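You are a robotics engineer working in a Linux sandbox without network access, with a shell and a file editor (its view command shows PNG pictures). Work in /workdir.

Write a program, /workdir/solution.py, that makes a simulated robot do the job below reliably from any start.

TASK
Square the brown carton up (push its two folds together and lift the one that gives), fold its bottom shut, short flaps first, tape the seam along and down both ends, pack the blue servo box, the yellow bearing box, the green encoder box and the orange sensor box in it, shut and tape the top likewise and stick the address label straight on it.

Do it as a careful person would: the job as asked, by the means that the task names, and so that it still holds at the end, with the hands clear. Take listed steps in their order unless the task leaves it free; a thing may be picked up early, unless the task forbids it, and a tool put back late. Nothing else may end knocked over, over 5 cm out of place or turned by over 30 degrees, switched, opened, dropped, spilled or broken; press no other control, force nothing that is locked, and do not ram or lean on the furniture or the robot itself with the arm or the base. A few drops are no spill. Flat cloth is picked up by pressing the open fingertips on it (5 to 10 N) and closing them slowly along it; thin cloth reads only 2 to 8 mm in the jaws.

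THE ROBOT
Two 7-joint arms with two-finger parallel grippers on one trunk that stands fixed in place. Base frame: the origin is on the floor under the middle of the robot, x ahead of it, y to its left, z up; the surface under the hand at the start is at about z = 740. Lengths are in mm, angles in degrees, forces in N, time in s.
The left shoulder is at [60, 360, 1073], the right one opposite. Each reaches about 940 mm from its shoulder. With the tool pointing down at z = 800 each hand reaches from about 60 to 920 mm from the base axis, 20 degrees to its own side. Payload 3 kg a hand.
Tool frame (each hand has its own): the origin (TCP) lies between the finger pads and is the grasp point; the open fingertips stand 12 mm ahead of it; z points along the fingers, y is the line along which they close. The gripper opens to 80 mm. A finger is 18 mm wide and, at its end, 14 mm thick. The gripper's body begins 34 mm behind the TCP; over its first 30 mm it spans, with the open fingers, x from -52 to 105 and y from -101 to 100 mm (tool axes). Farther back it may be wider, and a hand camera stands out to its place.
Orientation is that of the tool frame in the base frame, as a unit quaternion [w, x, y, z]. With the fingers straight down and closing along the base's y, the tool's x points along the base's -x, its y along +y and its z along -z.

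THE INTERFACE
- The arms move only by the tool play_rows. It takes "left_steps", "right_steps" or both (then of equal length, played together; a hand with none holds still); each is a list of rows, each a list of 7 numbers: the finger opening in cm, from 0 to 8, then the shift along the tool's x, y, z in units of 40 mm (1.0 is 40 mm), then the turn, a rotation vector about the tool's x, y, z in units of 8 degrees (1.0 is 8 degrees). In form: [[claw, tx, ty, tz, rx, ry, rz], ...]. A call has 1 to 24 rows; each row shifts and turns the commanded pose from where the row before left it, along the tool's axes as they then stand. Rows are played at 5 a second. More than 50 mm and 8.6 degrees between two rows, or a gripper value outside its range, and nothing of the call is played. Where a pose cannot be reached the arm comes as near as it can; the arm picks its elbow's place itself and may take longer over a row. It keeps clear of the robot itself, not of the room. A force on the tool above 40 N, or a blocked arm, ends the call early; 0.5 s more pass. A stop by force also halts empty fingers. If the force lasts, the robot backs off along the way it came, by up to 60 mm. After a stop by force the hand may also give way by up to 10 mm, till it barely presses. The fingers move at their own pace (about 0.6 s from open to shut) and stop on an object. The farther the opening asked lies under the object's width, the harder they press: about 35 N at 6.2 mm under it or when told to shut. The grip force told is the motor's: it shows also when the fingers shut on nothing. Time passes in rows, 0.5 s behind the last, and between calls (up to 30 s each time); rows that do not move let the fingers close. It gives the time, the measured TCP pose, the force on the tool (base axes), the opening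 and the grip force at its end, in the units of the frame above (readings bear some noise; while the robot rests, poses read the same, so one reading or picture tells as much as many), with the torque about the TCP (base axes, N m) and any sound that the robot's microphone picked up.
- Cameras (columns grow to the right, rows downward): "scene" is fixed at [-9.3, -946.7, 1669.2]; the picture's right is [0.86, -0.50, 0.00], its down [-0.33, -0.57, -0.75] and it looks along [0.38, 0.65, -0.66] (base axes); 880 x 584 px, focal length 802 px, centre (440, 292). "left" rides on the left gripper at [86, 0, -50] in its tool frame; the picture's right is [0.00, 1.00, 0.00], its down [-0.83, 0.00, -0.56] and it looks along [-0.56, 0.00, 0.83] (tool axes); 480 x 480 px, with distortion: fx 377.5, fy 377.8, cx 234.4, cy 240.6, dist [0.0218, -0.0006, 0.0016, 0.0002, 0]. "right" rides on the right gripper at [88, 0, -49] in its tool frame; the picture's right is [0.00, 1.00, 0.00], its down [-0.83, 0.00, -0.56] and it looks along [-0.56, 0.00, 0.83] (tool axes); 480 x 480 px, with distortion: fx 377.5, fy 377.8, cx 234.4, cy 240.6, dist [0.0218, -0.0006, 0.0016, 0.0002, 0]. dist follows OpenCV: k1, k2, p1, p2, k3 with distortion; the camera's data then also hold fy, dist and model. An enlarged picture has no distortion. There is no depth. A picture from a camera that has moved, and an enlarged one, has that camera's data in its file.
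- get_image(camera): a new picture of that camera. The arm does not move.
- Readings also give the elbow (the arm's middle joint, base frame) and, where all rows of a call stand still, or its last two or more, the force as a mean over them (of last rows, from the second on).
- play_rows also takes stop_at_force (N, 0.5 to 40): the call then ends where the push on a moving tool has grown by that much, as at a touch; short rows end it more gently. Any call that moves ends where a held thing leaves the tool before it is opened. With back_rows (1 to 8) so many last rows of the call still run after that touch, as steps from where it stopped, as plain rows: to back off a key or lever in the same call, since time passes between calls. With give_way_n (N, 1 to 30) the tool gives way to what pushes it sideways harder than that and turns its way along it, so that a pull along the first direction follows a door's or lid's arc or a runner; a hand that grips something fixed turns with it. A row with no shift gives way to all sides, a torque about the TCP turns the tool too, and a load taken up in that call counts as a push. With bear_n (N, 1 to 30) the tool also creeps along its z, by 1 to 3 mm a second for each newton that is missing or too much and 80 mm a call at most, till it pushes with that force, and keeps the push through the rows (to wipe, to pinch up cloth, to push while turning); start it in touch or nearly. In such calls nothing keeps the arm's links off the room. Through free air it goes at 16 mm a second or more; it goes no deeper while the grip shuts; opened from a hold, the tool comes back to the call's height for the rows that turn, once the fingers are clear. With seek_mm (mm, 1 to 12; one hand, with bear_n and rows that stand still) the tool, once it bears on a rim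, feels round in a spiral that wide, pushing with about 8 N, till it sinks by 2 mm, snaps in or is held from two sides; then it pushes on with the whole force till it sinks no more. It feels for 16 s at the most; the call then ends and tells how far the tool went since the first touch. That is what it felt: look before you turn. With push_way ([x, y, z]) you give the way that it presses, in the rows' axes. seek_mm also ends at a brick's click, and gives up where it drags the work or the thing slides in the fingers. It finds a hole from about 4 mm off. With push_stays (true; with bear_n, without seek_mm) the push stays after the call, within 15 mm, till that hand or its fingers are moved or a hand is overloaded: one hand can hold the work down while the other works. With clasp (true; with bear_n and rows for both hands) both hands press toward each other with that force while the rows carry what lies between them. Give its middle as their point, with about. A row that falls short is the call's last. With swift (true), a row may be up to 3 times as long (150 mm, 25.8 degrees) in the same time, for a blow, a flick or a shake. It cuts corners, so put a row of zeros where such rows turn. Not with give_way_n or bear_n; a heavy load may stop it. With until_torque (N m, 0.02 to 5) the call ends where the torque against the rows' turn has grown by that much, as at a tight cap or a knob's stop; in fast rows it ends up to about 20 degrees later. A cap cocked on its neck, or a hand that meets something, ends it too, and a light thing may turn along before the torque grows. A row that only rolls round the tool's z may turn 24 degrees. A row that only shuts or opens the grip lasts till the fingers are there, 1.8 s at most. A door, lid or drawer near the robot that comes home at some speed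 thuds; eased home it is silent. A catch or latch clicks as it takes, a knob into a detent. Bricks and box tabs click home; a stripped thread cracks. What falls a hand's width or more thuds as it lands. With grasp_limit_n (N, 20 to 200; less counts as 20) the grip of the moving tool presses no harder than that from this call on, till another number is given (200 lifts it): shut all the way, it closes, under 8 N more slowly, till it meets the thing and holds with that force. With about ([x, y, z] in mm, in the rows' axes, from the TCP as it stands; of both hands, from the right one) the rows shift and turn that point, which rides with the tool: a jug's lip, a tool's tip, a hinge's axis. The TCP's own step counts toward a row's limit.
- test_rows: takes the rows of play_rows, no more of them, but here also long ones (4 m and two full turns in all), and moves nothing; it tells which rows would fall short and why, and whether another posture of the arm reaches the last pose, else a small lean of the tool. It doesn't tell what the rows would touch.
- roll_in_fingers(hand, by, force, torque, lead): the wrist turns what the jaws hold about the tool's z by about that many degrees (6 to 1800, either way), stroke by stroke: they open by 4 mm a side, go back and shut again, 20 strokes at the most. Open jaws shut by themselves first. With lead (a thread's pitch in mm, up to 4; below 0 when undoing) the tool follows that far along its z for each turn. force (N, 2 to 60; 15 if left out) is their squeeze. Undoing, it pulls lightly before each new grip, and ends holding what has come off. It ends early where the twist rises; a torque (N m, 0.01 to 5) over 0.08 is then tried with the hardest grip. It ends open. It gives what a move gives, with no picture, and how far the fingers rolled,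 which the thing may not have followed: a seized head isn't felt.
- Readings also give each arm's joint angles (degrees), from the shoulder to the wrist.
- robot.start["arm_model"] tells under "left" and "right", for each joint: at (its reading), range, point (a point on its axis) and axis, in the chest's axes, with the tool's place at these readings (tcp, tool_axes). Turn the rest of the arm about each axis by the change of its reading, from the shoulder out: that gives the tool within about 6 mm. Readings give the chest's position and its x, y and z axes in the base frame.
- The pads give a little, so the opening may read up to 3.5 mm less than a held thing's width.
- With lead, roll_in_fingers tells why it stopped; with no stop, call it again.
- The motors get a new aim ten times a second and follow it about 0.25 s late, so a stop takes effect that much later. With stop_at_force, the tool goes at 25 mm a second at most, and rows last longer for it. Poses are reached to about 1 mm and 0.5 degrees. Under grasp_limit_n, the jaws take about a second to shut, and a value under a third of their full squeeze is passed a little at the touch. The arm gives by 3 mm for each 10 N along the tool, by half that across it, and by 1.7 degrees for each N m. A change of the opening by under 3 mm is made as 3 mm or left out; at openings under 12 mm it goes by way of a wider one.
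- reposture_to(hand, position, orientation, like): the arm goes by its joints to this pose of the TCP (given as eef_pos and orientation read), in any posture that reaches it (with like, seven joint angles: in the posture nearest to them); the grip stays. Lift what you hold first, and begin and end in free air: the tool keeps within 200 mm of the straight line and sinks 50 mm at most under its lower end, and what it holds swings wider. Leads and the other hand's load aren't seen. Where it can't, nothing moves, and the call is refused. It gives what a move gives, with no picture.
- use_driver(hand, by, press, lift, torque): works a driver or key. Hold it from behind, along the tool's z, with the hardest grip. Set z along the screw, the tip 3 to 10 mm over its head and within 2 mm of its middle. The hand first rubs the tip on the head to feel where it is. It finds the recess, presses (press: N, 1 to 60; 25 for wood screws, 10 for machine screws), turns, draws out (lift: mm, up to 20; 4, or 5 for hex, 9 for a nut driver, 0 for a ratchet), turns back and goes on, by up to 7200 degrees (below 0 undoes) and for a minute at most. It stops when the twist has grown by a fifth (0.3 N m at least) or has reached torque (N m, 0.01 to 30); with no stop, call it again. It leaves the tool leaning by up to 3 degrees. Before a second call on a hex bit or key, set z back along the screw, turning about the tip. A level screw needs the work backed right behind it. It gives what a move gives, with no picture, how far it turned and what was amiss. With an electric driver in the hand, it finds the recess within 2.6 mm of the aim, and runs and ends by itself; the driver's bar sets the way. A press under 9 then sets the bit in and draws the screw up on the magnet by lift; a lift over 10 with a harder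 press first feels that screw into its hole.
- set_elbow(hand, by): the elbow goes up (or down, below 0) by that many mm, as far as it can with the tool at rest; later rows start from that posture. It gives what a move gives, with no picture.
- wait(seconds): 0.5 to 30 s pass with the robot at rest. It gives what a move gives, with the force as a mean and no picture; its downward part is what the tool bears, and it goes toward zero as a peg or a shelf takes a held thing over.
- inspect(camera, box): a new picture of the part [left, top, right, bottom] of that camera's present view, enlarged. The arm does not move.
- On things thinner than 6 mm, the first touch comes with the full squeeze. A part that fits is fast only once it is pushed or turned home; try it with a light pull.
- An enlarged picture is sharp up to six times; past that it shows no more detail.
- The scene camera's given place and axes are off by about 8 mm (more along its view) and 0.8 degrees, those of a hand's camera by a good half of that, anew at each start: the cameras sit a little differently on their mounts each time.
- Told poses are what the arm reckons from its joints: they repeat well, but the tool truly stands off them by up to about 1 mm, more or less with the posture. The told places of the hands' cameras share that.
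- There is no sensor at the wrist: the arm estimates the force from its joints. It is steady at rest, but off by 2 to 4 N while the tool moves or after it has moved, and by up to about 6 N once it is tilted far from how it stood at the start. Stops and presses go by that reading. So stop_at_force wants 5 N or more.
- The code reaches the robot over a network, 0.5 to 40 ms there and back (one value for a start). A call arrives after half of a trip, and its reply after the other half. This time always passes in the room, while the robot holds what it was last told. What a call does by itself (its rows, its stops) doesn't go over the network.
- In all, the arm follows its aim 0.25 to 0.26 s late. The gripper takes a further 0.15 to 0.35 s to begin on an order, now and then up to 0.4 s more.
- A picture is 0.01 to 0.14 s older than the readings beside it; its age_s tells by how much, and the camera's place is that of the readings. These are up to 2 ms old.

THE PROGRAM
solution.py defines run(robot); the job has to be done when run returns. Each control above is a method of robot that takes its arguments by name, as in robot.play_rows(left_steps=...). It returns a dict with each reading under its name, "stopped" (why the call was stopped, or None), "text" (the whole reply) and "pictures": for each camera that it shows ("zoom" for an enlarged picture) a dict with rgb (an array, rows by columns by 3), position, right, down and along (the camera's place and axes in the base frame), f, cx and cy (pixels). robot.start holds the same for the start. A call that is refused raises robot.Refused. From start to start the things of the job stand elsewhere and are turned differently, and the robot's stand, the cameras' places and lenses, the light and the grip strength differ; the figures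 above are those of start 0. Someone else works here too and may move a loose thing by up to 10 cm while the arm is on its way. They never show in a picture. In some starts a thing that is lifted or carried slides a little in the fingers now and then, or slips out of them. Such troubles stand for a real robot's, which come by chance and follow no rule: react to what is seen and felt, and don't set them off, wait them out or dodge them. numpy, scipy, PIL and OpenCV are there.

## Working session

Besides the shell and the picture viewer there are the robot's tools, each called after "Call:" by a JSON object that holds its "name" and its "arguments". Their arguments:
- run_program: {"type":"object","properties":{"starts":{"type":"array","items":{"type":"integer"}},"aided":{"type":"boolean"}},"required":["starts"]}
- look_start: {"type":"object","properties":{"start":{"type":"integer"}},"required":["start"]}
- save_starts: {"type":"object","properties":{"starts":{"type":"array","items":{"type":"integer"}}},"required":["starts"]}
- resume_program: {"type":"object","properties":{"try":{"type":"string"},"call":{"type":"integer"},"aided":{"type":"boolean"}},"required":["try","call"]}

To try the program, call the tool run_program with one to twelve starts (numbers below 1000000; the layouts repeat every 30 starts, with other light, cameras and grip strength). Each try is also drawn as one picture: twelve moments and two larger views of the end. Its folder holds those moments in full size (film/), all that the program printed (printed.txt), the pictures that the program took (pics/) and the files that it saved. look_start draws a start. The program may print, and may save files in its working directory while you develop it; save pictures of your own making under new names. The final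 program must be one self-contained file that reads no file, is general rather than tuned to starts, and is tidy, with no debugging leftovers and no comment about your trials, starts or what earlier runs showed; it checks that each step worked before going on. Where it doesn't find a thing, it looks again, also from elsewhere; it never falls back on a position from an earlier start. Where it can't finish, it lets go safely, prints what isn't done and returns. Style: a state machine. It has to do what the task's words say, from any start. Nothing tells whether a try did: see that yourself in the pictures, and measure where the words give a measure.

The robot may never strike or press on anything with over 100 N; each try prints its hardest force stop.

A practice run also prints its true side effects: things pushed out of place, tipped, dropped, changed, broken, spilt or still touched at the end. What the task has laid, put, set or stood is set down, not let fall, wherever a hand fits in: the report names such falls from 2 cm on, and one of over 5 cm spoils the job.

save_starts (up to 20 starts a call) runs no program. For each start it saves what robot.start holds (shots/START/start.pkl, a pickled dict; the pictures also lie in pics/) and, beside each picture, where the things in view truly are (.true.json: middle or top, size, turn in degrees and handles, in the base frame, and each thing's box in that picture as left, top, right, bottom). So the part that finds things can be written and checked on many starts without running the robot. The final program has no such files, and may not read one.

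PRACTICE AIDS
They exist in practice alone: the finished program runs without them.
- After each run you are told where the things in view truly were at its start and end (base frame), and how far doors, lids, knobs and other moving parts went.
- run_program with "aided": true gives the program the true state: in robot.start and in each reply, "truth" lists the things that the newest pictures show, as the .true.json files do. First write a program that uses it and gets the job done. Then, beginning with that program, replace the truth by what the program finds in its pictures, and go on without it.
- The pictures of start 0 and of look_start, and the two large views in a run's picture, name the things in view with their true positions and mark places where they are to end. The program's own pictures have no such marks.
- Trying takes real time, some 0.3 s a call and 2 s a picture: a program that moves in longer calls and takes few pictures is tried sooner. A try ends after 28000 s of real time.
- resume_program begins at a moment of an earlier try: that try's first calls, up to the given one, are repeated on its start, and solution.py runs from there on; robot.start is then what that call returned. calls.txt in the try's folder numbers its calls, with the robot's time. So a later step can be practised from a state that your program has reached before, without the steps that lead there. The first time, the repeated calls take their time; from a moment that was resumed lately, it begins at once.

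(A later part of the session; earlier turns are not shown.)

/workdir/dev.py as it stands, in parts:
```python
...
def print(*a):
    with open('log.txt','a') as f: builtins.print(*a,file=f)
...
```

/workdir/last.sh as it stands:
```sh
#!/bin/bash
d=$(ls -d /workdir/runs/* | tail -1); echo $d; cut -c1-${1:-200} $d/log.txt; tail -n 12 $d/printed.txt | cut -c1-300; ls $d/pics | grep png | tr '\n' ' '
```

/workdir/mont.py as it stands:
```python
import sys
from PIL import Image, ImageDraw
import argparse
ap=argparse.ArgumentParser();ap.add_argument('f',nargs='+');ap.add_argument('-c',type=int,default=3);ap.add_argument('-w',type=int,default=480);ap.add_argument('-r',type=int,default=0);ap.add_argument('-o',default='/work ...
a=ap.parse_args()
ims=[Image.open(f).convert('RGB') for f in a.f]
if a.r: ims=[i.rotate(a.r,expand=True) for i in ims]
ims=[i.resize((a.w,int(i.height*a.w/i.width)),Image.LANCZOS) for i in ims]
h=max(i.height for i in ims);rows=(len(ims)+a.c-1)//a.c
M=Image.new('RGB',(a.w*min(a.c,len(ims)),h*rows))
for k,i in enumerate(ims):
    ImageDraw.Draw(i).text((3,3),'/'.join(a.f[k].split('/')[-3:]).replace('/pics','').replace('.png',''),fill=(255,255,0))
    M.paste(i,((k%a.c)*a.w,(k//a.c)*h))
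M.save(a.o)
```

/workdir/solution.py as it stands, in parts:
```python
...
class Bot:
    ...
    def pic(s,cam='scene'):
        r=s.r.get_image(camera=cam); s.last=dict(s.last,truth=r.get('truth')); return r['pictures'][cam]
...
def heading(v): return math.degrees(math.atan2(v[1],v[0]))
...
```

```bash
cd /workdir && python3 - <<'P'
import json,pickle,numpy as np
for s in range(0,30):
    th={}
    for c in ('scene','left','right'):
        for t in json.load(open(f'shots/{s}/pics/000_{c}.true.json'))['things']: th[t['name']]=t
    st=pickle.load(open(f'shots/{s}/start.pkl','rb'))
    g=lambda n,k: th.get(n,{}).get(k)
    print(s,g('brown carton inside','size'),g('picking board','foot_top_z'),g('address label','foot_top_z'),g('red tape gun','centre'),np.round(st['left_eef_pos']),np.round(st['right_eef_pos']),round(st['pictures']['left']['f']),round(st['pictures']['right']['f']))
print(st['pictures']['left'].keys())
P
```

```text
0 [208.0, 148.0] [740.0, 749.0] [815.0, 816.0] [435.0, -515.0, 769.0] [ 523.  218. 1014.] [ 559. -322. 1058.] 378 378
1 [208.0, 148.0] None [815.0, 816.0] [425.0, -512.0, 769.0] [ 591.  201. 1075.] [ 584. -280. 1028.] 378 378
2 [208.0, 148.0] [740.0, 749.0] [815.0, 816.0] None [532. 246. 995.] [ 491. -177. 1064.] 378 378
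3 [208.0, 148.0] None [815.0, 816.0] None [ 604.  151. 1084.] [ 496. -283. 1006.] 378 378
4 [208.0, 148.0] [740.0, 749.0] [815.0, 816.0] None [516. 210. 999.] [ 484. -228. 1023.] 378 378
5 [208.0, 148.0] None [815.0, 816.0] None [ 573.  236. 1082.] [ 513. -212. 1024.] 378 378
6 [208.0, 148.0] None [815.0, 816.0] [436.0, -563.0, 769.0] [ 584.  195. 1072.] [ 538. -325. 1023.] 378 378
7 [208.0, 148.0] None [815.0, 816.0] [439.0, -541.0, 769.0] [ 557.  245. 1072.] [ 490. -293. 1014.] 378 378
8 [208.0, 148.0] None [815.0, 816.0] None [ 560.  245. 1013.] [ 504. -218. 1010.] 378 378
9 [208.0, 148.0] [740.0, 749.0] [815.0, 816.0] None [528. 216. 992.] [ 496. -210. 1030.] 378 378
10 [208.0, 148.0] None [815.0, 816.0] None [ 631.  235. 1080.] [ 628. -235. 1060.] 378 378
11 [208.0, 148.0] [740.0, 749.0] [815.0, 816.0] None [ 486.  178. 1050.] [ 564. -216. 1045.] 378 378
12 [208.0, 148.0] [740.0, 749.0] [815.0, 816.0] None [ 519.  209. 1005.] [ 578. -271. 1039.] 378 378
13 [208.0, 148.0] [740.0, 749.0] [815.0, 816.0] None [ 597.  278. 1016.] [ 519. -236. 1015.] 378 378
14 [208.0, 148.0] [740.0, 749.0] [815.0, 816.0] None [590. 266. 987.] [ 508. -161. 1063.] 378 378
15 [208.0, 148.0] None [815.0, 816.0] None [ 553.  255. 1042.] [ 494. -222. 1037.] 378 378
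16 [208.0, 148.0] [740.0, 749.0] [815.0, 816.0] None [552. 192. 981.] [ 494. -245.  978.] 378 378
17 [208.0, 148.0] None [815.0, 816.0] None [ 630.  186. 1019.] [ 461. -234. 1042.] 378 378
18 [208.0, 148.0] None [815.0, 816.0] None [ 651.  215. 1064.] [ 625. -234. 1045.] 378 378
19 [208.0, 148.0] None [815.0, 816.0] None [ 570.  245. 1046.] [ 481. -250. 1007.] 378 378
20 [208.0, 148.0] [740.0, 749.0] [815.0, 816.0] [453.0, -515.0, 769.0] [ 547.  215. 1027.] [ 614. -311. 1070.] 378 378
21 [208.0, 148.0] None [815.0, 816.0] None [ 544.  160. 1083.] [ 555. -240.  988.] 378 378
22 [208.0, 148.0] [740.0, 749.0] [815.0, 816.0] None [562. 227. 995.] [ 515. -288. 1081.] 378 378
23 [208.0, 148.0] None [815.0, 816.0] [458.0, -512.0, 769.0] [ 602.  186. 1014.] [ 598. -304. 1008.] 378 378
24 [208.0, 148.0] [740.0, 749.0] [815.0, 816.0] None [ 520.  188. 1025.] [ 550. -263. 1014.] 378 378
25 [208.0, 148.0] [740.0, 749.0] [815.0, 816.0] None [ 576.  241. 1050.] [ 499. -221. 1066.] 378 378
26 [208.0, 148.0] [740.0, 749.0] [815.0, 816.0] None [484. 196. 986.] [ 628. -275. 1083.] 378 378
27 [208.0, 148.0] None [815.0, 816.0] None [ 587.  211. 1072.] [ 584. -256.  991.] 378 378
28 [208.0, 148.0] None [815.0, 816.0] None [ 650.  216. 1029.] [ 486. -169.  999.] 378 378
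29 [208.0, 148.0] None [815.0, 816.0] None [657. 177. 996.] [ 491. -210. 1039.] 378 378
dict_keys(['position', 'right', 'down', 'along', 'f', 'cx', 'cy', 'fy', 'dist', 'model', 'age_s', 'rgb'])
```

```bash
mkdir -p /workdir/src && cd /workdir && cat > src/core.py <<'E'
"""Squares up a carton, tapes its bottom, packs four boxes, tapes its top and labels it.

Lengths are in mm and angles in degrees, in the robot's base frame. A pose is a pair of a
position and a rotation matrix; a waypoint is a pose, with an opening of the jaws or without.
"""
import math
from dataclasses import dataclass, replace

import cv2
import numpy as np
from scipy.optimize import least_squares
from scipy.spatial.transform import Rotation

HANDS = ("left", "right")
X, Y, Z = np.eye(3)
TABLE = 740.0


class Trouble(Exception):
    """A step did not go as it should."""


class Slipped(Trouble):
    """A thing has left the fingers."""


# ---------------------------------------------------------------- geometry

def vec(*parts):
    return np.array(parts, float)


def unit(v):
    return np.asarray(v, float) / np.linalg.norm(v)


def sind(angle):
    return math.sin(math.radians(angle))


def cosd(angle):
    return math.cos(math.radians(angle))


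def way(heading):
    """The level unit vector of a heading."""
    return vec(cosd(heading), sind(heading), 0)


def heading_of(v):
    return math.degrees(math.atan2(v[1], v[0]))


def wrap(angle, period=360):
    return (angle + period / 2) % period - period / 2


def at_height(p, z):
    return vec(p[0], p[1], z)


def rot(axis, angle):
    return Rotation.from_rotvec(unit(axis) * math.radians(angle)).as_matrix()


def turn_between(a, b):
    """The rotation vector from orientation a to b, in the axes of a."""
    return np.degrees(Rotation.from_matrix(a.T @ b).as_rotvec())


def frame(z, x):
    """The orientation with this z axis whose x axis lies nearest to x."""
    z = unit(z)
    x = unit(x - z * (x @ z))
    return np.column_stack([x, np.cross(z, x), z])


def down(yaw):
    """Fingers straight down, the camera looking out toward this heading."""
    return frame(-Z, -way(yaw))


def tilted(side, tilt):
    """Fingers down, the camera on this side, the fingers swung toward that side by tilt."""
    return frame(side * sind(tilt) - Z * cosd(tilt), side)


def placed(point, orientation, tool_point):
    """The pose that brings a point of the tool onto a point of the room."""
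    return point - orientation @ tool_point, orientation


TIP = vec(0, 0, 12)
TIP_CAMERA_EDGE = vec(9, 0, 12)
TIP_FAR_EDGE = vec(-9, 0, 12)
CAMERA_SEAT = vec(87, 0, -50)
CAMERA_AXES = np.column_stack([[0, 1, 0], unit([-0.83, 0, -0.56]), unit([-0.56, 0, 0.83])])


def looking(eye, target, yaw=None):
    """The pose whose camera is at eye and sees the target clear of the fingers."""
    along = unit(target - eye)
    ahead = along * vec(1, 1, 0) if yaw is None else way(yaw)
    lower = unit(ahead - along * (ahead @ along))
    camera = np.column_stack([np.cross(lower, along), lower, along]) @ rot(X, -9)
    return placed(eye, camera @ CAMERA_AXES.T, CAMERA_SEAT)


# ---------------------------------------------------------------- arms

class Arms:
    """Moves the hands by poses, and raises Trouble where a move doesn't come off."""

    HOME = {"left": [12, -7, 5, 135, 1, 51, 16], "right": [1, -7, 3, 129, 0, 58, 4]}

    def __init__(self, robot):
        self.robot = robot
        self.reply = robot.start
        self.aim = {hand: self.pose(hand) for hand in HANDS}
        self.jaws = {hand: self.opening(hand) for hand in HANDS}
        self.heard = ""

    def pose(self, hand):
        w, x, y, z = self.reply[hand + "_orientation"]
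        return vec(*self.reply[hand + "_eef_pos"]), Rotation.from_quat([x, y, z, w]).as_matrix()

    def force(self, hand):
        return vec(*self.reply[hand + "_wrist_force"])

    def torque(self, hand):
        return vec(*self.reply[hand + "_wrist_torque"])

    def opening(self, hand):
        return float(self.reply[hand + "_opening"])

    def rows(self, paths, step, turn):
        """Cuts the hands' waypoints into rows that keep pace with each other."""
        rows = {hand: [] for hand in paths}
        for waypoints in zip(*paths.values()):
            legs = {}
            for hand, (p, r, *jaws) in zip(paths, waypoints):
                p0, r0 = self.aim[hand]
                legs[hand] = (p - p0, turn_between(r0, r), r0)
                self.aim[hand] = (p, r)
                self.jaws[hand] = min(80, jaws[0]) if jaws else self.jaws[hand]
            count = math.ceil(max(max(np.linalg.norm(shift) / step, np.linalg.norm(swing) / turn, 0.1)
                                  for shift, swing, _ in legs.values()) - 1e-6)
            for hand, (shift, swing, r) in legs.items():
                each = Rotation.from_rotvec(np.radians(swing) / count).as_matrix()
                for _ in range(count):
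                    rows[hand].append([self.jaws[hand] / 10, *(r.T @ shift / count / 40), *(swing / count / 8)])
                    r = r @ each
        return rows

    def play(self, paths, step=45, turn=8, rest=0, **options):
        """Moves the hands through their waypoints. Tells whether stop_at_force met something."""
        rows = self.rows(paths, step, turn)
        for hand in paths:
            rows[hand] += [[self.jaws[hand] / 10, 0, 0, 0, 0, 0, 0]] * rest
        for first in range(0, len(rows[hand]), 24):
            steps = {h + "_steps": np.array(rows[h][first:first + 24], float).tolist() for h in paths}
            self.reply = self.robot.play_rows(**steps, **options)
            self.heard += str(self.reply.get("heard", ""))
            short = [f"{key}: {text}" for key, text in self.reply.items() if "out of reach" in key]
            stopped = self.reply["stopped"]
            if stopped or short:
                for h in paths:
                    self.aim[h] = self.pose(h)
                if short:
                    raise Trouble(short[0])
                if "stop_at_force" in options and "force" in stopped:
                    return True
                raise Trouble(stopped)
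        return False

    def go(self, hand, *waypoints, **options):
        return self.play({hand: waypoints}, **options)

    def both(self, waypoint_of, stations, **options):
        """Moves both hands through waypoint_of(hand, *station) for each station."""
        return self.play({h: [waypoint_of(h, *s) for s in stations] for h in HANDS}, **options)

    def shift(self, hand, by, **options):
        p, r = self.aim[hand]
        return self.go(hand, (p + by, r), **options)

    def grip(self, hand, opening, limit=200):
        self.jaws[hand] = min(80, opening)
        row = [self.jaws[hand] / 10, 0, 0, 0, 0, 0, 0]
        self.reply = self.robot.play_rows(**{hand + "_steps": [row]}, grasp_limit_n=limit)
        return self.opening(hand)

    def wait(self, seconds):
        self.reply = self.robot.wait(seconds=seconds)

    def settle(self, hand, pose, like=None):
        """Goes by the joints to a pose in free air, in the posture nearest to like."""
        x, y, z, w = Rotation.from_matrix(pose[1]).as_quat().tolist()
        try:
            self.reply = self.robot.reposture_to(hand=hand, position=pose[0].tolist(), orientation=[w, x, y, z],
                                                 like=[float(q) for q in like or self.HOME[hand]])
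        except self.robot.Refused as refusal:
            raise Trouble(str(refusal)) from None
        self.aim[hand] = self.pose(hand) if self.reply["stopped"] else pose[:2]
        if self.reply["stopped"]:
            raise Trouble(self.reply["stopped"])

    def picture(self, hand):
        return self.robot.get_image(camera=hand)["pictures"][hand]

E
cat > src/devhead.py <<'E'
# ======== DEV overlay (logging, dumps) ========
import builtins, pickle, time, traceback
np.set_printoptions(precision=1,suppress=True,linewidth=200)
def log(*a):
    with open('log.txt','a') as f: builtins.print(*a,file=f)
DEV=dict(n=0,tag='',truth={},calls=0,verbose=True)
def note_truth(r):
    if r.get('truth'):
        DEV['truth']={t['name'].replace('brown carton ',''):t for t in r['truth']}
def flapstate():
    t=DEV['truth']
    return ' '.join(''.join(w[0] for w in n.split())+'=%g'%t[n]['now'] for n in sorted(t) if 'now' in t[n] and abs(t[n]['now'])>.5)
_play,_settle,_grip=Arms.play,Arms.settle,Arms.grip
def _line(s,hs,what):
    note_truth(s.reply)
    for k in s.reply:
        if not k.startswith(('left_','right_','chest','hardest')) and k not in('clock','stopped','text','pictures','truth','stops so far'): log('  ??',k,str(s.reply[k])[:200])
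    if s.reply['stopped']: log('  stopped:',s.reply['stopped'][:200])
    fr=traceback.extract_stack()[:-2]
    who=[f for f in fr if f.name not in('go','both','shift','play','<lambda>')][-1]
    for h in hs:
        p,R=s.pose(h)
        log('%.1f'%s.reply['clock'],'%s:%d'%(who.name,who.lineno),what+h[0],np.round(s.aim[h][0]).astype(int),'e',p-s.aim[h][0],'F',s.force(h),'op',s.opening(h),'q',np.round(s.reply[h+'_joint angles']).astype(int).tolist())
def play(s,paths,*a,**k):
    try: return _play(s,paths,*a,**k)
    finally: _line(s,paths,'')
def settle(s,h,*a,**k):
    try: return _settle(s,h,*a,**k)
    finally: _line(s,[h],'S')
def grip(s,h,*a,**k):
    try: return _grip(s,h,*a,**k)
    finally: _line(s,[h],'G')
def picture(s,hand):
    r=s.robot.get_image(camera=hand); pic=r['pictures'][hand]; note_truth(r)
    DEV['n']+=1
    meta={k:v for k,v in pic.items() if k!='rgb'}
    with open('v%03d.pkl'%DEV['n'],'wb') as f:
        pickle.dump(dict(meta=meta,png=cv2.imencode('.png',pic['rgb'])[1].tobytes(),hand=hand,tag=DEV['tag'],truth=r.get('truth'),pose=s.pose(hand),opening=s.opening(hand),other=s.pose([h for h in HANDS if h!=hand][0])),f)
    return pic
Arms.play,Arms.settle,Arms.grip,Arms.picture=play,settle,grip,picture
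E
cat > src/exp.py <<'E'
def run(robot):
    t0=time.time()
    a=Arms(robot)
    PARK={'left':(vec(400,400,1120),down(0)),'right':(vec(400,-480,1120),down(0))}
    a.play({h:[(at_height(a.aim[h][0],1100)-X*30,a.aim[h][1]),PARK[h]] for h in HANDS})
    T=vec(440,120,770)
    for h,sg in (('left',-1),('right',1)):
        DEV['tag']='calib'
        for eye,yaw in ((vec(400,120,1120),0),(vec(470,120-sg*110,1080),sg*80),(vec(290,120-sg*40,1030),sg*10),(vec(470,120+sg*60,1150),-sg*70)):
            try: a.go(h,looking(eye,T,yaw),rest=1); a.picture(h)
            except Trouble as e: log('T',e)
        a.go(h,PARK[h]); a.settle(h,PARK[h])
    DEV['tag']='flat'
    W={'left':looking(vec(340,60,1200),vec(420,-200,745)),'right':looking(vec(340,-480,1200),vec(420,-220,745))}
    a.play({h:[W[h]] for h in HANDS},rest=1)
    for h in HANDS: a.picture(h)
    DEV['tag']='gun'
    a.go('right',looking(vec(370,-530,1120),vec(440,-530,770),0),rest=1); a.picture('right')
    DEV['tag']='label'
    a.go('left',looking(vec(450,120,1060),vec(560,110,815),0),rest=1); a.picture('left')
    log('real',time.time()-t0)
E
cat > mk.sh <<'E'
#!/bin/bash
# mk.sh exp : core+sight+job+dev overlay+experiment ; mk.sh dev : full job with logging ; mk.sh final
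cd /workdir/src; touch sight.py job.py devtail.py
case "$1" in
 final) cat core.py sight.py job.py > ../solution.py;;
 dev) cat core.py sight.py job.py devhead.py devtail.py > ../solution.py;;
 *) cat core.py sight.py job.py devhead.py devtail.py exp.py > ../solution.py;;
esac
python3 -m py_compile ../solution.py
E
./mk.sh
```

```text
(no output)
```

Call:
{"name": "run_program", "arguments": {"starts": [1], "aided": true}}

```text
start 1: the program ran to its end; ended at 47 s after 28 calls; force stops 0; side effects: none; picture: runs/049_start1/film.png
truly, at the start (base frame, mm): blue servo box middle [455.0, 186.0, 769.0], turned -109.0 degrees; brown carton inside top [394.0, -100.0, 823.0], turned -112.0 degrees; yellow bearing box middle [424.0, 96.0, 763.0], turned -109.0 degrees; green encoder box middle [374.0, 214.0, 766.0], turned -109.0 degrees; orange sensor box middle [343.0, 124.0, 767.0], turned -109.0 degrees; address label middle [578.0, 95.0, 815.0], turned -78.0 degrees; carton leaflet middle [759.0, -204.0, 873.0], turned -88.0 degrees; brown carton back top flap middle [461.0, -299.0, 751.0], turned to 0.0 degrees (shut 90.0, open 0.0); label feeder middle [623.0, 104.0, 777.0], turned -78.0 degrees; brown carton right top flap middle [447.0, -326.0, 745.0], turned to -0.0 degrees (shut 90.0, open 0.0); brown carton front top flap middle [520.0, -151.0, 742.0], turned to 0.0 degrees (shut 90.0, open 0.0); brown carton left top flap middle [528.0, -121.0, 748.0], turned to 0.0 degrees (shut 90.0, open 0.0); brown carton back wall middle [377.0, -265.0, 751.0], turned to 178.0 degrees (shut 90.0, open 0.0); brown carton right wall middle [365.0, -294.0, 745.0], turned to 2.0 degrees (shut 90.0, open 0.0); brown carton left wall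 middle [447.0, -89.0, 748.0], turned to 2.0 degrees (shut 90.0, open 0.0); red tape gun middle [425.0, -512.0, 769.0], turned 3.0 degrees
truly, at the end (base frame, mm): brown carton middle [436.0, -117.0, 742.0], turned -112.0 degrees; blue servo box middle [455.0, 186.0, 769.0], turned -109.0 degrees; brown carton inside top [394.0, -100.0, 823.0], turned -112.0 degrees; yellow bearing box middle [424.0, 96.0, 763.0], turned -109.0 degrees; green encoder box middle [374.0, 214.0, 766.0], turned -109.0 degrees; orange sensor box middle [343.0, 124.0, 767.0], turned -109.0 degrees; address label middle [578.0, 95.0, 815.0], turned -78.0 degrees; label feeder middle [623.0, 104.0, 777.0], turned -78.0 degrees; red tape gun middle [425.0, -512.0, 769.0], turned 3.0 degrees; picking board middle [395.0, 159.0, 744.0], turned -109.0 degrees; brown carton left wall middle [447.0, -89.0, 748.0], turned to 2.0 degrees (shut 90.0, open 0.0); brown carton left top flap middle [528.0, -121.0, 748.0], turned to 0.0 degrees (shut 90.0, open 0.0); brown carton left bottom flap middle [365.0, -56.0, 748.0], turned to 0.0 degrees (shut 90.0, open 0.0); brown carton right top flap middle [447.0, -326.0, 745.0], turned to -0.0 degrees (shut 90.0, open 0.0); brown carton front top flap middle [520.0, -151.0, 742.0], turned to 0.0 degrees (shut 90.0, open 0.0); brown carton back top flap middle [461.0, -299.0, 751.0], turned to 0.0 degrees (shut 90.0, open 0.0)
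truly, parts that move: brown carton back top flap turns from 90 (shut) to 0 (open) degrees: 0 at the start, 0 to 0 on the way, 0 at the end; brown carton right top flap turns from 90 (shut) to 0 (open) degrees: -0 at the start, -0 to -0 on the way, -0 at the end; brown carton front top flap turns from 90 (shut) to 0 (open) degrees: 0 at the start, 0 to 0 on the way, 0 at the end; brown carton left top flap turns from 90 (shut) to 0 (open) degrees: 0 at the start, 0 to 0 on the way, 0 at the end; brown carton back wall turns from 90 (shut) to 0 (open) degrees: 178 at the start, 178 to 178 on the way, 178 at the end; brown carton right wall turns from 90 (shut) to 0 (open) degrees: 2 at the start, 2 to 2 on the way, 2 at the end; brown carton left wall turns from 90 (shut) to 0 (open) degrees: 2 at the start, 2 to 2 on the way, 2 at the end; brown carton left bottom flap turns from 90 (shut) to 0 (open) degrees: 0 at the start, 0 to 0 on the way, 0 at the end
```

```bash
cd /workdir; ./last.sh 200 | head -50; python3 mont.py -c 4 -w 370 $(ls runs/049*/pics/*.png | grep -v 000_)
```

```text
/workdir/runs/049_start1
  ?? left joints allow a turn about the tool's z of [260.0, -180.0]
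  ?? right joints allow a turn about the tool's z of [200.0, -250.0]
2.9 run:255 l [ 400  400 1120] e [ 1.5  0.3 -0.6] F [-1.3  0.   0.2] op 80.0 q [3, -39, -8, 147, -5, 72, -2]
2.9 run:255 r [ 400 -480 1120] e [ 1.  -0.3 -1. ] F [-0.7  0.4  0.1] op 80.0 q [-6, -36, -11, 145, -7, 71, -13]
  ?? left joints allow a turn about the tool's z of [230.0, -90.0]
5.8 run:260 l [ 467  120 1045] e [-0.6  0.7 -0.3] F [-2.1  0.1  0.6] op 80.0 q [16, -2, 11, 123, 9, 76, 23]
  ?? left joints allow a turn about the tool's z of [150.0, -170.0]
9.5 run:260 l [ 475  149 1021] e [-0.3 -0.2 -0.1] F [-0.4  1.3  0.2] op 80.0 q [17, -5, 10, 130, 1, 66, -54]
  ?? left joints allow a turn about the tool's z of [280.0, -140.0]
12.3 run:260 l [380 142 989] e [ 0.   0.4 -0.1] F [ 0.1  1.  -1. ] op 80.0 q [15, -26, 21, 159, 14, 40, 14]
  ?? left joints allow a turn about the tool's z of [290.0, -30.0]
15.3 run:260 l [ 484  126 1076] e [-0.6 -0.3  0.1] F [-1.6  0.3 -0.9] op 80.0 q [0, -8, 22, 126, 22, 70, 83]
  ?? left joints allow a turn about the tool's z of [260.0, -180.0]
17.9 run:262 l [ 400  400 1120] e [-0.5  0.4 -0.8] F [-1.8  0.  -0.1] op 80.0 q [-2, -40, -4, 148, -3, 71, -4]
18.9 run:262 Sl [ 400  400 1120] e [-0.4 -0.2  0.2] F [-0.6  1.  -0.3] op 80.0 q [-5, -40, -1, 148, -1, 72, -6]
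  ?? right joints allow a turn about the tool's z of [70.0, -290.0]
23.2 run:260 r [ 467  120 1045] e [-0.6  0.4  0.6] F [ 0.6  1.8 -0.6] op 80.0 q [24, 25, 26, 89, 3, 80, 49]
  ?? right joints allow a turn about the tool's z of [150.0, -210.0]
26.2 run:260 r [ 475   91 1021] e [-0.1  0.2 -0.3] F [ 0.6  1.9 -0.2] op 80.0 q [16, 24, 36, 97, -10, 74, -27]
  ?? right joints allow a turn about the tool's z of [70.0, -290.0]
29.0 run:260 r [380  98 989] e [0.2 0.  0.3] F [-1.6  0.6 -0.6] op 80.0 q [24, 6, 32, 127, -7, 42, 51]
  ?? right joints allow a turn about the tool's z of [10.0, -360.0]
32.0 run:260 r [ 484  114 1076] e [-0.1  0.1 -0.2] F [-0.8  1.1 -0.3] op 80.0 q [22, 16, 24, 100, 15, 65, 110]
  ?? right joints allow a turn about the tool's z of [200.0, -250.0]
36.1 run:262 r [ 400 -480 1120] e [0.7 1.2 0. ] F [-0.3 -1.  -0.5] op 80.0 q [0, -37, -16, 145, -10, 71, -10]
38.1 run:262 Sr [ 400 -480 1120] e [-0.1  0.1 -0.4] F [-0.8  0.4 -0.9] op 80.0 q [-19, -36, 0, 145, 0, 70, -19]
  ?? left joints allow a turn about the tool's z of [190.0, -180.0]
  ?? right joints allow a turn about the tool's z of [250.0, -190.0]
41.0 run:265 l [ 367  -28 1159] e [-0.4 -0.3  0.1] F [-0.7  0.7 -2. ] op 80.0 q [28, -16, 21, 123, 9, 67, -28]
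41.0 run:265 r [ 367 -392 1159] e [-0.4 -0.2 -0.8] F [-0.5  0.6  0.4] op 80.0 q [4, -48, -10, 147, -2, 79, -76]
  ?? right joints allow a turn about the tool's z of [140.0, -190.0]
43.8 run:268 r [ 443 -530 1051] e [-0.3 -0.9 -0.3] F [1.5 1.2 0. ] op 80.0 q [-17, -13, -4, 135, -6, 72, -19]
  ?? left joints allow a turn about the tool's z of [230.0, -90.0]
46.6 run:270 l [ 536  118 1009] e [ 0.  -0.1 -0.1] F [-1.6  0.  -1.1] op 80.0 q [12, 2, 15, 126, 3, 51, 25]
real 46.24273633956909
000_left.png 000_right.png 000_scene.png 004_left.png 006_left.png 009_left.png 011_left.png 017_right.png 019_right.png 022_right.png 024_right.png 029_left.png 030_right.png 033_right.png 035_left.png 
```

View /workdir/m.png

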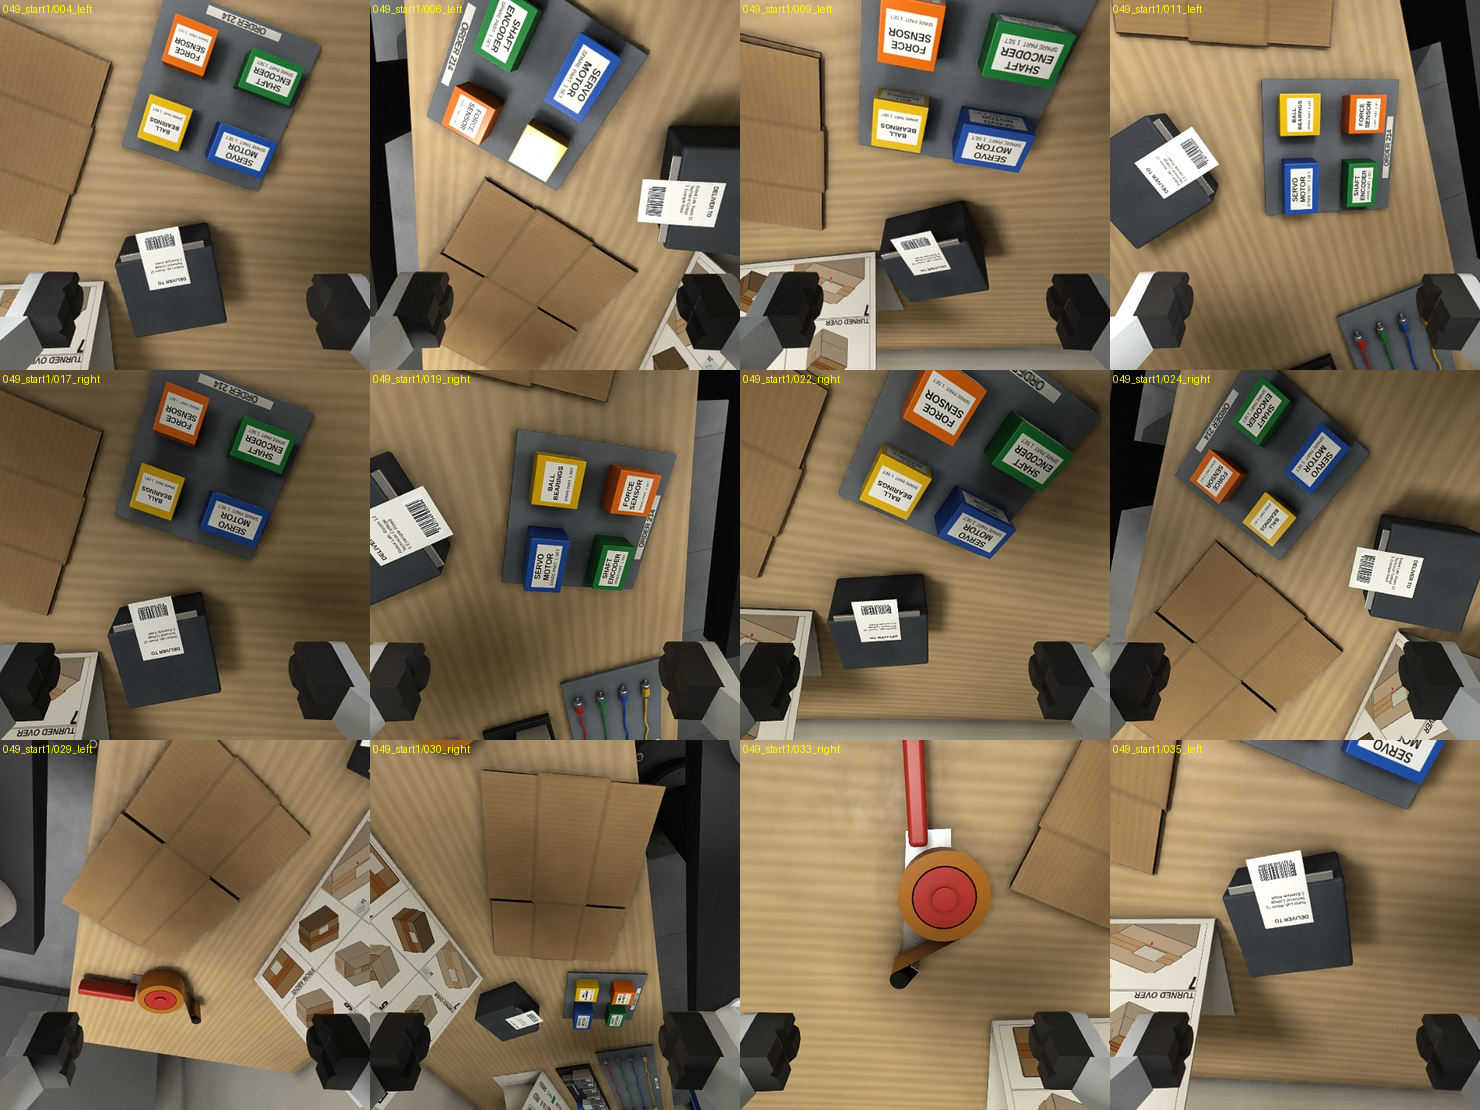

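```bash
cd /workdir && sed -i "s/if not k.startswith(('left_','right_','chest','hardest'))/if 'joints allow' not in k and not k.startswith(('left_','right_','chest','hardest'))/" src/devhead.py && ./mk.sh
```

```text
(no output)
```

Call:
{"name": "run_program", "arguments": {"starts": [2,3,4,7,16], "aided": true}}

```text
start 2: the program ran to its end; ended at 43 s after 28 calls; force stops 0; side effects: none; picture: runs/050_start2/film.png
truly, at the start (base frame, mm): blue servo box middle [434.0, 182.0, 769.0], turned -94.0 degrees; brown carton inside top [379.0, -100.0, 823.0], turned -102.0 degrees; yellow bearing box middle [427.0, 88.0, 763.0], turned -94.0 degrees; green encoder box middle [348.0, 189.0, 766.0], turned -94.0 degrees; orange sensor box middle [341.0, 94.0, 767.0], turned -94.0 degrees; address label middle [558.0, 108.0, 815.0], turned -100.0 degrees; label feeder middle [603.0, 100.0, 777.0], turned -100.0 degrees; picking board middle [383.0, 141.0, 744.0], turned -94.0 degrees; brown carton left top flap middle [514.0, -97.0, 748.0], turned to 0.0 degrees (shut 90.0, open 0.0); brown carton front top flap middle [512.0, -127.0, 742.0], turned to 0.0 degrees (shut 90.0, open 0.0); brown carton back top flap middle [480.0, -284.0, 751.0], turned to 0.0 degrees (shut 90.0, open 0.0); brown carton left wall middle [428.0, -79.0, 748.0], turned to 2.0 degrees (shut 90.0, open 0.0); brown carton back wall middle [390.0, -265.0, 751.0], turned to 178.0 degrees (shut 90.0, open 0.0); brown carton right top flap middle [470.0, -312.0, 745.0], turned to -0.0 degrees (shut 90.0, open 0.0); carton leaflet middle [753.0, -222.0, 873.0], turned -101.0 degrees; red hose plug middle [447.0, 492.0, 756.0], turned 0.0 degrees
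truly, at the end (base frame, mm): brown carton middle [422.0, -109.0, 742.0], turned -102.0 degrees; blue servo box middle [434.0, 182.0, 769.0], turned -94.0 degrees; brown carton inside top [379.0, -100.0, 823.0], turned -102.0 degrees; yellow bearing box middle [427.0, 88.0, 763.0], turned -94.0 degrees; green encoder box middle [348.0, 189.0, 766.0], turned -94.0 degrees; orange sensor box middle [341.0, 94.0, 767.0], turned -94.0 degrees; address label middle [558.0, 108.0, 815.0], turned -100.0 degrees; label feeder middle [603.0, 100.0, 777.0], turned -100.0 degrees; red tape gun middle [435.0, -548.0, 769.0], turned -13.0 degrees; picking board middle [383.0, 141.0, 744.0], turned -94.0 degrees; brown carton left top flap middle [514.0, -97.0, 748.0], turned to 0.0 degrees (shut 90.0, open 0.0); brown carton left wall middle [428.0, -79.0, 748.0], turned to 2.0 degrees (shut 90.0, open 0.0); brown carton front top flap middle [512.0, -127.0, 742.0], turned to 0.0 degrees (shut 90.0, open 0.0); brown carton left bottom flap middle [343.0, -62.0, 748.0], turned to 0.0 degrees (shut 90.0, open 0.0); brown carton right top flap middle [470.0, -312.0, 745.0], turned to -0.0 degrees (shut 90.0, open 0.0); brown carton back top flap middle [480.0, -284.0, 751.0], turned to 0.0 degrees (shut 90.0, open 0.0)
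truly, parts that move: brown carton left top flap turns from 90 (shut) to 0 (open) degrees: 0 at the start, 0 to 0 on the way, 0 at the end; brown carton front top flap turns from 90 (shut) to 0 (open) degrees: 0 at the start, 0 to 0 on the way, 0 at the end; brown carton back top flap turns from 90 (shut) to 0 (open) degrees: 0 at the start, 0 to 0 on the way, 0 at the end; brown carton left wall turns from 90 (shut) to 0 (open) degrees: 2 at the start, 2 to 2 on the way, 2 at the end; brown carton back wall turns from 90 (shut) to 0 (open) degrees: 178 at the start, 178 to 178 on the way, 178 at the end; brown carton right top flap turns from 90 (shut) to 0 (open) degrees: -0 at the start, -0 to -0 on the way, -0 at the end; brown carton right wall turns from 90 (shut) to 0 (open) degrees: 2 at the start, 2 to 2 on the way, 2 at the end; brown carton right bottom flap turns from 90 (shut) to 0 (open) degrees: -0 at the start, -0 to -0 on the way, -0 at the end

start 3: the program ran to its end; ended at 42 s after 28 calls; force stops 0; side effects: none; picture: runs/050_start3/film.png
truly, at the start (base frame, mm): blue servo box middle [427.0, 158.0, 769.0], turned -92.0 degrees; brown carton inside top [424.0, -148.0, 823.0], turned -76.0 degrees; yellow bearing box middle [423.0, 63.0, 763.0], turned -92.0 degrees; green encoder box middle [341.0, 162.0, 766.0], turned -92.0 degrees; orange sensor box middle [338.0, 67.0, 767.0], turned -92.0 degrees; address label middle [533.0, 117.0, 815.0], turned -97.0 degrees; brown carton back wall middle [506.0, -292.0, 751.0], turned to 178.0 degrees (shut 90.0, open 0.0); brown carton right wall middle [513.0, -322.0, 745.0], turned to 2.0 degrees (shut 90.0, open 0.0); brown carton back bottom flap middle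 [417.0, -315.0, 751.0], turned to 0.0 degrees (shut 90.0, open 0.0); brown carton back top flap middle [594.0, -270.0, 751.0], turned to 0.0 degrees (shut 90.0, open 0.0); brown carton right bottom flap middle [428.0, -343.0, 745.0], turned to -0.0 degrees (shut 90.0, open 0.0); brown carton right top flap middle [598.0, -301.0, 745.0], turned to -0.0 degrees (shut 90.0, open 0.0); label feeder middle [578.0, 112.0, 777.0], turned -97.0 degrees; brown carton left wall middle [460.0, -108.0, 748.0], turned to 2.0 degrees (shut 90.0, open 0.0); brown carton front bottom flap middle [378.0, -160.0, 742.0], turned to 0.0 degrees (shut 90.0, open 0.0); brown carton front top flap middle [556.0, -115.0, 742.0], turned to 0.0 degrees (shut 90.0, open 0.0)
truly, at the end (base frame, mm): brown carton middle [467.0, -137.0, 742.0], turned -76.0 degrees; blue servo box middle [427.0, 158.0, 769.0], turned -92.0 degrees; brown carton inside top [424.0, -148.0, 823.0], turned -76.0 degrees; yellow bearing box middle [423.0, 63.0, 763.0], turned -92.0 degrees; green encoder box middle [341.0, 162.0, 766.0], turned -92.0 degrees; orange sensor box middle [338.0, 67.0, 767.0], turned -92.0 degrees; address label middle [533.0, 117.0, 815.0], turned -97.0 degrees; label feeder middle [578.0, 112.0, 777.0], turned -97.0 degrees; red tape gun middle [456.0, -524.0, 769.0], turned 10.0 degrees; picking board middle [377.0, 115.0, 744.0], turned -92.0 degrees; brown carton left top flap middle [544.0, -87.0, 748.0], turned to 0.0 degrees (shut 90.0, open 0.0); brown carton left wall middle [460.0, -108.0, 748.0], turned to 2.0 degrees (shut 90.0, open 0.0); brown carton front top flap middle [556.0, -115.0, 742.0], turned to 0.0 degrees (shut 90.0, open 0.0); brown carton right bottom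 flap middle [428.0, -343.0, 745.0], turned to -0.0 degrees (shut 90.0, open 0.0); brown carton back bottom flap middle [417.0, -315.0, 751.0], turned to 0.0 degrees (shut 90.0, open 0.0); brown carton right wall middle [513.0, -322.0, 745.0], turned to 2.0 degrees (shut 90.0, open 0.0)
truly, parts that move: brown carton back wall turns from 90 (shut) to 0 (open) degrees: 178 at the start, 178 to 178 on the way, 178 at the end; brown carton right wall turns from 90 (shut) to 0 (open) degrees: 2 at the start, 2 to 2 on the way, 2 at the end; brown carton back bottom flap turns from 90 (shut) to 0 (open) degrees: 0 at the start, 0 to 0 on the way, 0 at the end; brown carton back top flap turns from 90 (shut) to 0 (open) degrees: 0 at the start, 0 to 0 on the way, 0 at the end; brown carton right bottom flap turns from 90 (shut) to 0 (open) degrees: -0 at the start, -0 to -0 on the way, -0 at the end; brown carton right top flap turns from 90 (shut) to 0 (open) degrees: -0 at the start, -0 to -0 on the way, -0 at the end; brown carton left wall turns from 90 (shut) to 0 (open) degrees: 2 at the start, 2 to 2 on the way, 2 at the end; brown carton front bottom flap turns from 90 (shut) to 0 (open) degrees: 0 at the start, 0 to 0 on the way, 0 at the end

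start 4: the program crashed; ended at 0 s after 1 calls; force stops 0; side effects: none; picture: runs/050_start4/film.png
truly, at the start (base frame, mm): blue servo box middle [421.0, 180.0, 769.0], turned -83.0 degrees; brown carton inside top [358.0, -110.0, 823.0], turned -102.0 degrees; yellow bearing box middle [433.0, 86.0, 763.0], turned -83.0 degrees; green encoder box middle [336.0, 169.0, 766.0], turned -83.0 degrees; orange sensor box middle [348.0, 75.0, 767.0], turned -83.0 degrees; address label middle [549.0, 120.0, 815.0], turned -112.0 degrees; label feeder middle [591.0, 103.0, 777.0], turned -112.0 degrees; brown carton back top flap middle [458.0, -295.0, 751.0], turned to 0.0 degrees (shut 90.0, open 0.0); brown carton front top flap middle [491.0, -139.0, 742.0], turned to 0.0 degrees (shut 90.0, open 0.0); brown carton right top flap middle [447.0, -324.0, 745.0], turned to -0.0 degrees (shut 90.0, open 0.0); brown carton back wall middle [368.0, -276.0, 751.0], turned to 178.0 degrees (shut 90.0, open 0.0); brown carton left top flap middle [494.0, -109.0, 748.0], turned to 0.0 degrees (shut 90.0, open 0.0); picking board middle [379.0, 129.0, 744.0], turned -83.0 degrees; brown carton right wall middle [362.0, -306.0, 745.0], turned to 2.0 degrees (shut 90.0, open 0.0); brown carton left wall middle [408.0, -90.0, 748.0], turned to 2.0 degrees (shut 90.0, open 0.0); brown carton back bottom flap middle [279.0, -257.0, 751.0], turned to 0.0 degrees (shut 90.0, open 0.0)
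truly, at the end (base frame, mm): blue servo box middle [421.0, 180.0, 769.0], turned -83.0 degrees; brown carton inside top [358.0, -110.0, 823.0], turned -102.0 degrees; yellow bearing box middle [433.0, 86.0, 763.0], turned -83.0 degrees; green encoder box middle [336.0, 169.0, 766.0], turned -83.0 degrees; orange sensor box middle [348.0, 75.0, 767.0], turned -83.0 degrees; address label middle [549.0, 120.0, 815.0], turned -112.0 degrees; label feeder middle [591.0, 103.0, 777.0], turned -112.0 degrees; brown carton back top flap middle [458.0, -295.0, 751.0], turned to 0.0 degrees (shut 90.0, open 0.0); brown carton front top flap middle [491.0, -139.0, 742.0], turned to 0.0 degrees (shut 90.0, open 0.0); brown carton right top flap middle [447.0, -324.0, 745.0], turned to -0.0 degrees (shut 90.0, open 0.0); brown carton back wall middle [368.0, -276.0, 751.0], turned to 178.0 degrees (shut 90.0, open 0.0); brown carton left top flap middle [494.0, -109.0, 748.0], turned to 0.0 degrees (shut 90.0, open 0.0); picking board middle [379.0, 129.0, 744.0], turned -83.0 degrees; brown carton right wall middle [362.0, -306.0, 745.0], turned to 2.0 degrees (shut 90.0, open 0.0); brown carton left wall middle [408.0, -90.0, 748.0], turned to 2.0 degrees (shut 90.0, open 0.0); brown carton back bottom flap middle [279.0, -257.0, 751.0], turned to 0.0 degrees (shut 90.0, open 0.0)
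truly, parts that move: brown carton back top flap turns from 90 (shut) to 0 (open) degrees: 0 at the start, 0 to 0 on the way, 0 at the end; brown carton front top flap turns from 90 (shut) to 0 (open) degrees: 0 at the start, 0 to 0 on the way, 0 at the end; brown carton right top flap turns from 90 (shut) to 0 (open) degrees: -0 at the start, -0 to -0 on the way, -0 at the end; brown carton back wall turns from 90 (shut) to 0 (open) degrees: 178 at the start, 178 to 178 on the way, 178 at the end; brown carton left top flap turns from 90 (shut) to 0 (open) degrees: 0 at the start, 0 to 0 on the way, 0 at the end; brown carton right wall turns from 90 (shut) to 0 (open) degrees: 2 at the start, 2 to 2 on the way, 2 at the end; brown carton left wall turns from 90 (shut) to 0 (open) degrees: 2 at the start, 2 to 2 on the way, 2 at the end; brown carton back bottom flap turns from 90 (shut) to 0 (open) degrees: 0 at the start, 0 to 0 on the way, 0 at the end
Traceback (most recent call last):
  File "solution.py", line 255, in run
    a.play({h:[(at_height(a.aim[h][0],1100)-X*30,a.aim[h][1]),PARK[h]] for h in HANDS})
    ~~~~~~^^^^^^^^^^^^^^^^^^^^^^^^^^^^^^^^^^^^^^^^^^^^^^^^^^^^^^^^^^^^^^^^^^^^^^^^^^^^^
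  File "solution.py", line 235, in play
    try: return _play(s,paths,*a,**k)
                ~~~~~^^^^^^^^^^^^^^^^
  File "solution.py", line 162, in play
    self.reply = self.robot.play_rows(**steps, **options)
                 ~~~~~~~~~~~~~~~~~~~~^^^^^^^^^^^^^^^^^^^^
Refused: 8.01 is not a number from 0 to 8

start 7: the program crashed; ended at 0 s after 1 calls; force stops 0; side effects: none; picture: runs/050_start7/film.png
truly, at the start (base frame, mm): brown carton middle [408.0, -163.0, 742.0], turned -97.0 degrees; blue servo box middle [447.0, 189.0, 769.0], turned -89.0 degrees; brown carton inside top [364.0, -157.0, 823.0], turned -97.0 degrees; yellow bearing box middle [449.0, 94.0, 763.0], turned -89.0 degrees; green encoder box middle [361.0, 187.0, 766.0], turned -89.0 degrees; orange sensor box middle [363.0, 92.0, 767.0], turned -89.0 degrees; address label middle [568.0, 114.0, 815.0], turned -68.0 degrees; brown carton back top flap middle [480.0, -332.0, 751.0], turned to 0.0 degrees (shut 90.0, open 0.0); brown carton back wall middle [389.0, -321.0, 751.0], turned to 178.0 degrees (shut 90.0, open 0.0); brown carton front top flap middle [499.0, -174.0, 742.0], turned to 0.0 degrees (shut 90.0, open 0.0); brown carton left top flap middle [499.0, -143.0, 748.0], turned to 0.0 degrees (shut 90.0, open 0.0); label feeder middle [610.0, 131.0, 777.0], turned -68.0 degrees; carton leaflet middle [737.0, -201.0, 873.0], turned -96.0 degrees; brown carton left wall middle [412.0, -133.0, 748.0], turned to 2.0 degrees (shut 90.0, open 0.0); brown carton back bottom flap middle [299.0, -311.0, 751.0], turned to 0.0 degrees (shut 90.0, open 0.0); red tape gun middle [439.0, -541.0, 769.0], turned 16.0 degrees
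truly, at the end (base frame, mm): brown carton middle [408.0, -163.0, 742.0], turned -97.0 degrees; blue servo box middle [447.0, 189.0, 769.0], turned -89.0 degrees; brown carton inside top [364.0, -157.0, 823.0], turned -97.0 degrees; yellow bearing box middle [449.0, 94.0, 763.0], turned -89.0 degrees; green encoder box middle [361.0, 187.0, 766.0], turned -89.0 degrees; orange sensor box middle [363.0, 92.0, 767.0], turned -89.0 degrees; address label middle [568.0, 114.0, 815.0], turned -68.0 degrees; brown carton back top flap middle [480.0, -332.0, 751.0], turned to 0.0 degrees (shut 90.0, open 0.0); brown carton back wall middle [389.0, -321.0, 751.0], turned to 178.0 degrees (shut 90.0, open 0.0); brown carton front top flap middle [499.0, -174.0, 742.0], turned to 0.0 degrees (shut 90.0, open 0.0); brown carton left top flap middle [499.0, -143.0, 748.0], turned to 0.0 degrees (shut 90.0, open 0.0); label feeder middle [610.0, 131.0, 777.0], turned -68.0 degrees; brown carton left wall middle [412.0, -133.0, 748.0], turned to 2.0 degrees (shut 90.0, open 0.0); carton leaflet middle [737.0, -201.0, 873.0], turned -96.0 degrees; brown carton back bottom flap middle [299.0, -311.0, 751.0], turned to 0.0 degrees (shut 90.0, open 0.0); red tape gun middle [439.0, -541.0, 769.0], turned 16.0 degrees
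truly, parts that move: brown carton back top flap turns from 90 (shut) to 0 (open) degrees: 0 at the start, 0 to 0 on the way, 0 at the end; brown carton back wall turns from 90 (shut) to 0 (open) degrees: 178 at the start, 178 to 178 on the way, 178 at the end; brown carton front top flap turns from 90 (shut) to 0 (open) degrees: 0 at the start, 0 to 0 on the way, 0 at the end; brown carton left top flap turns from 90 (shut) to 0 (open) degrees: 0 at the start, 0 to 0 on the way, 0 at the end; brown carton left wall turns from 90 (shut) to 0 (open) degrees: 2 at the start, 2 to 2 on the way, 2 at the end; brown carton back bottom flap turns from 90 (shut) to 0 (open) degrees: 0 at the start, 0 to 0 on the way, 0 at the end
Traceback (most recent call last):
  File "solution.py", line 255, in run
    a.play({h:[(at_height(a.aim[h][0],1100)-X*30,a.aim[h][1]),PARK[h]] for h in HANDS})
    ~~~~~~^^^^^^^^^^^^^^^^^^^^^^^^^^^^^^^^^^^^^^^^^^^^^^^^^^^^^^^^^^^^^^^^^^^^^^^^^^^^^
  File "solution.py", line 235, in play
    try: return _play(s,paths,*a,**k)
                ~~~~~^^^^^^^^^^^^^^^^
  File "solution.py", line 162, in play
    self.reply = self.robot.play_rows(**steps, **options)
                 ~~~~~~~~~~~~~~~~~~~~^^^^^^^^^^^^^^^^^^^^
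Refused: 8.02 is not a number from 0 to 8

start 16: the program ran to its end; ended at 42 s after 28 calls; force stops 0; side effects: none; picture: runs/050_start16/film.png
truly, at the start (base frame, mm): blue servo box middle [424.0, 152.0, 769.0], turned -91.0 degrees; brown carton inside top [392.0, -145.0, 823.0], turned -98.0 degrees; yellow bearing box middle [423.0, 57.0, 763.0], turned -91.0 degrees; green encoder box middle [338.0, 153.0, 766.0], turned -91.0 degrees; orange sensor box middle [337.0, 58.0, 767.0], turned -91.0 degrees; address label middle [521.0, 72.0, 815.0], turned -80.0 degrees; label feeder middle [566.0, 81.0, 777.0], turned -80.0 degrees; brown carton back top flap middle [503.0, -323.0, 751.0], turned to 0.0 degrees (shut 90.0, open 0.0); brown carton back wall middle [413.0, -310.0, 751.0], turned to 178.0 degrees (shut 90.0, open 0.0); brown carton front top flap middle [526.0, -165.0, 742.0], turned to 0.0 degrees (shut 90.0, open 0.0); brown carton left top flap middle [527.0, -135.0, 748.0], turned to 0.0 degrees (shut 90.0, open 0.0); brown carton left wall middle [440.0, -122.0, 748.0], turned to 2.0 degrees (shut 90.0, open 0.0); brown carton back bottom flap middle [322.0, -297.0, 751.0], turned to 0.0 degrees (shut 90.0, open 0.0); brown carton front bottom flap middle [346.0, -139.0, 742.0], turned to 0.0 degrees (shut 90.0, open 0.0); brown carton left bottom flap middle [354.0, -110.0, 748.0], turned to 0.0 degrees (shut 90.0, open 0.0); picking board middle [376.0, 107.0, 744.0], turned -91.0 degrees
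truly, at the end (base frame, mm): brown carton middle [436.0, -152.0, 742.0], turned -98.0 degrees; brown carton inside top [392.0, -145.0, 823.0], turned -98.0 degrees; yellow bearing box middle [423.0, 57.0, 763.0], turned -91.0 degrees; green encoder box middle [338.0, 153.0, 766.0], turned -91.0 degrees; orange sensor box middle [337.0, 58.0, 767.0], turned -91.0 degrees; address label middle [521.0, 72.0, 815.0], turned -80.0 degrees; label feeder middle [566.0, 81.0, 777.0], turned -80.0 degrees; red tape gun middle [463.0, -547.0, 769.0], turned 14.0 degrees; picking board middle [376.0, 107.0, 744.0], turned -91.0 degrees; brown carton right top flap middle [495.0, -353.0, 745.0], turned to -0.0 degrees (shut 90.0, open 0.0); brown carton right wall middle [408.0, -340.0, 745.0], turned to 2.0 degrees (shut 90.0, open 0.0); brown carton left top flap middle [527.0, -135.0, 748.0], turned to 0.0 degrees (shut 90.0, open 0.0); brown carton left wall middle [440.0, -122.0, 748.0], turned to 2.0 degrees (shut 90.0, open 0.0); brown carton back top flap middle [503.0, -323.0, 751.0], turned to 0.0 degrees (shut 90.0, open 0.0); brown carton back wall middle [413.0, -310.0, 751.0], turned to 178.0 degrees (shut 90.0, open 0.0); brown carton right bottom flap middle [322.0, -327.0, 745.0], turned to -0.0 degrees (shut 90.0, open 0.0)
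truly, parts that move: brown carton back top flap turns from 90 (shut) to 0 (open) degrees: 0 at the start, 0 to 0 on the way, 0 at the end; brown carton back wall turns from 90 (shut) to 0 (open) degrees: 178 at the start, 178 to 178 on the way, 178 at the end; brown carton front top flap turns from 90 (shut) to 0 (open) degrees: 0 at the start, 0 to 0 on the way, 0 at the end; brown carton left top flap turns from 90 (shut) to 0 (open) degrees: 0 at the start, 0 to 0 on the way, 0 at the end; brown carton left wall turns from 90 (shut) to 0 (open) degrees: 2 at the start, 2 to 2 on the way, 2 at the end; brown carton back bottom flap turns from 90 (shut) to 0 (open) degrees: 0 at the start, 0 to 0 on the way, 0 at the end; brown carton front bottom flap turns from 90 (shut) to 0 (open) degrees: 0 at the start, 0 to 0 on the way, 0 at the end; brown carton left bottom flap turns from 90 (shut) to 0 (open) degrees: 0 at the start, 0 to 0 on the way, 0 at the end
```

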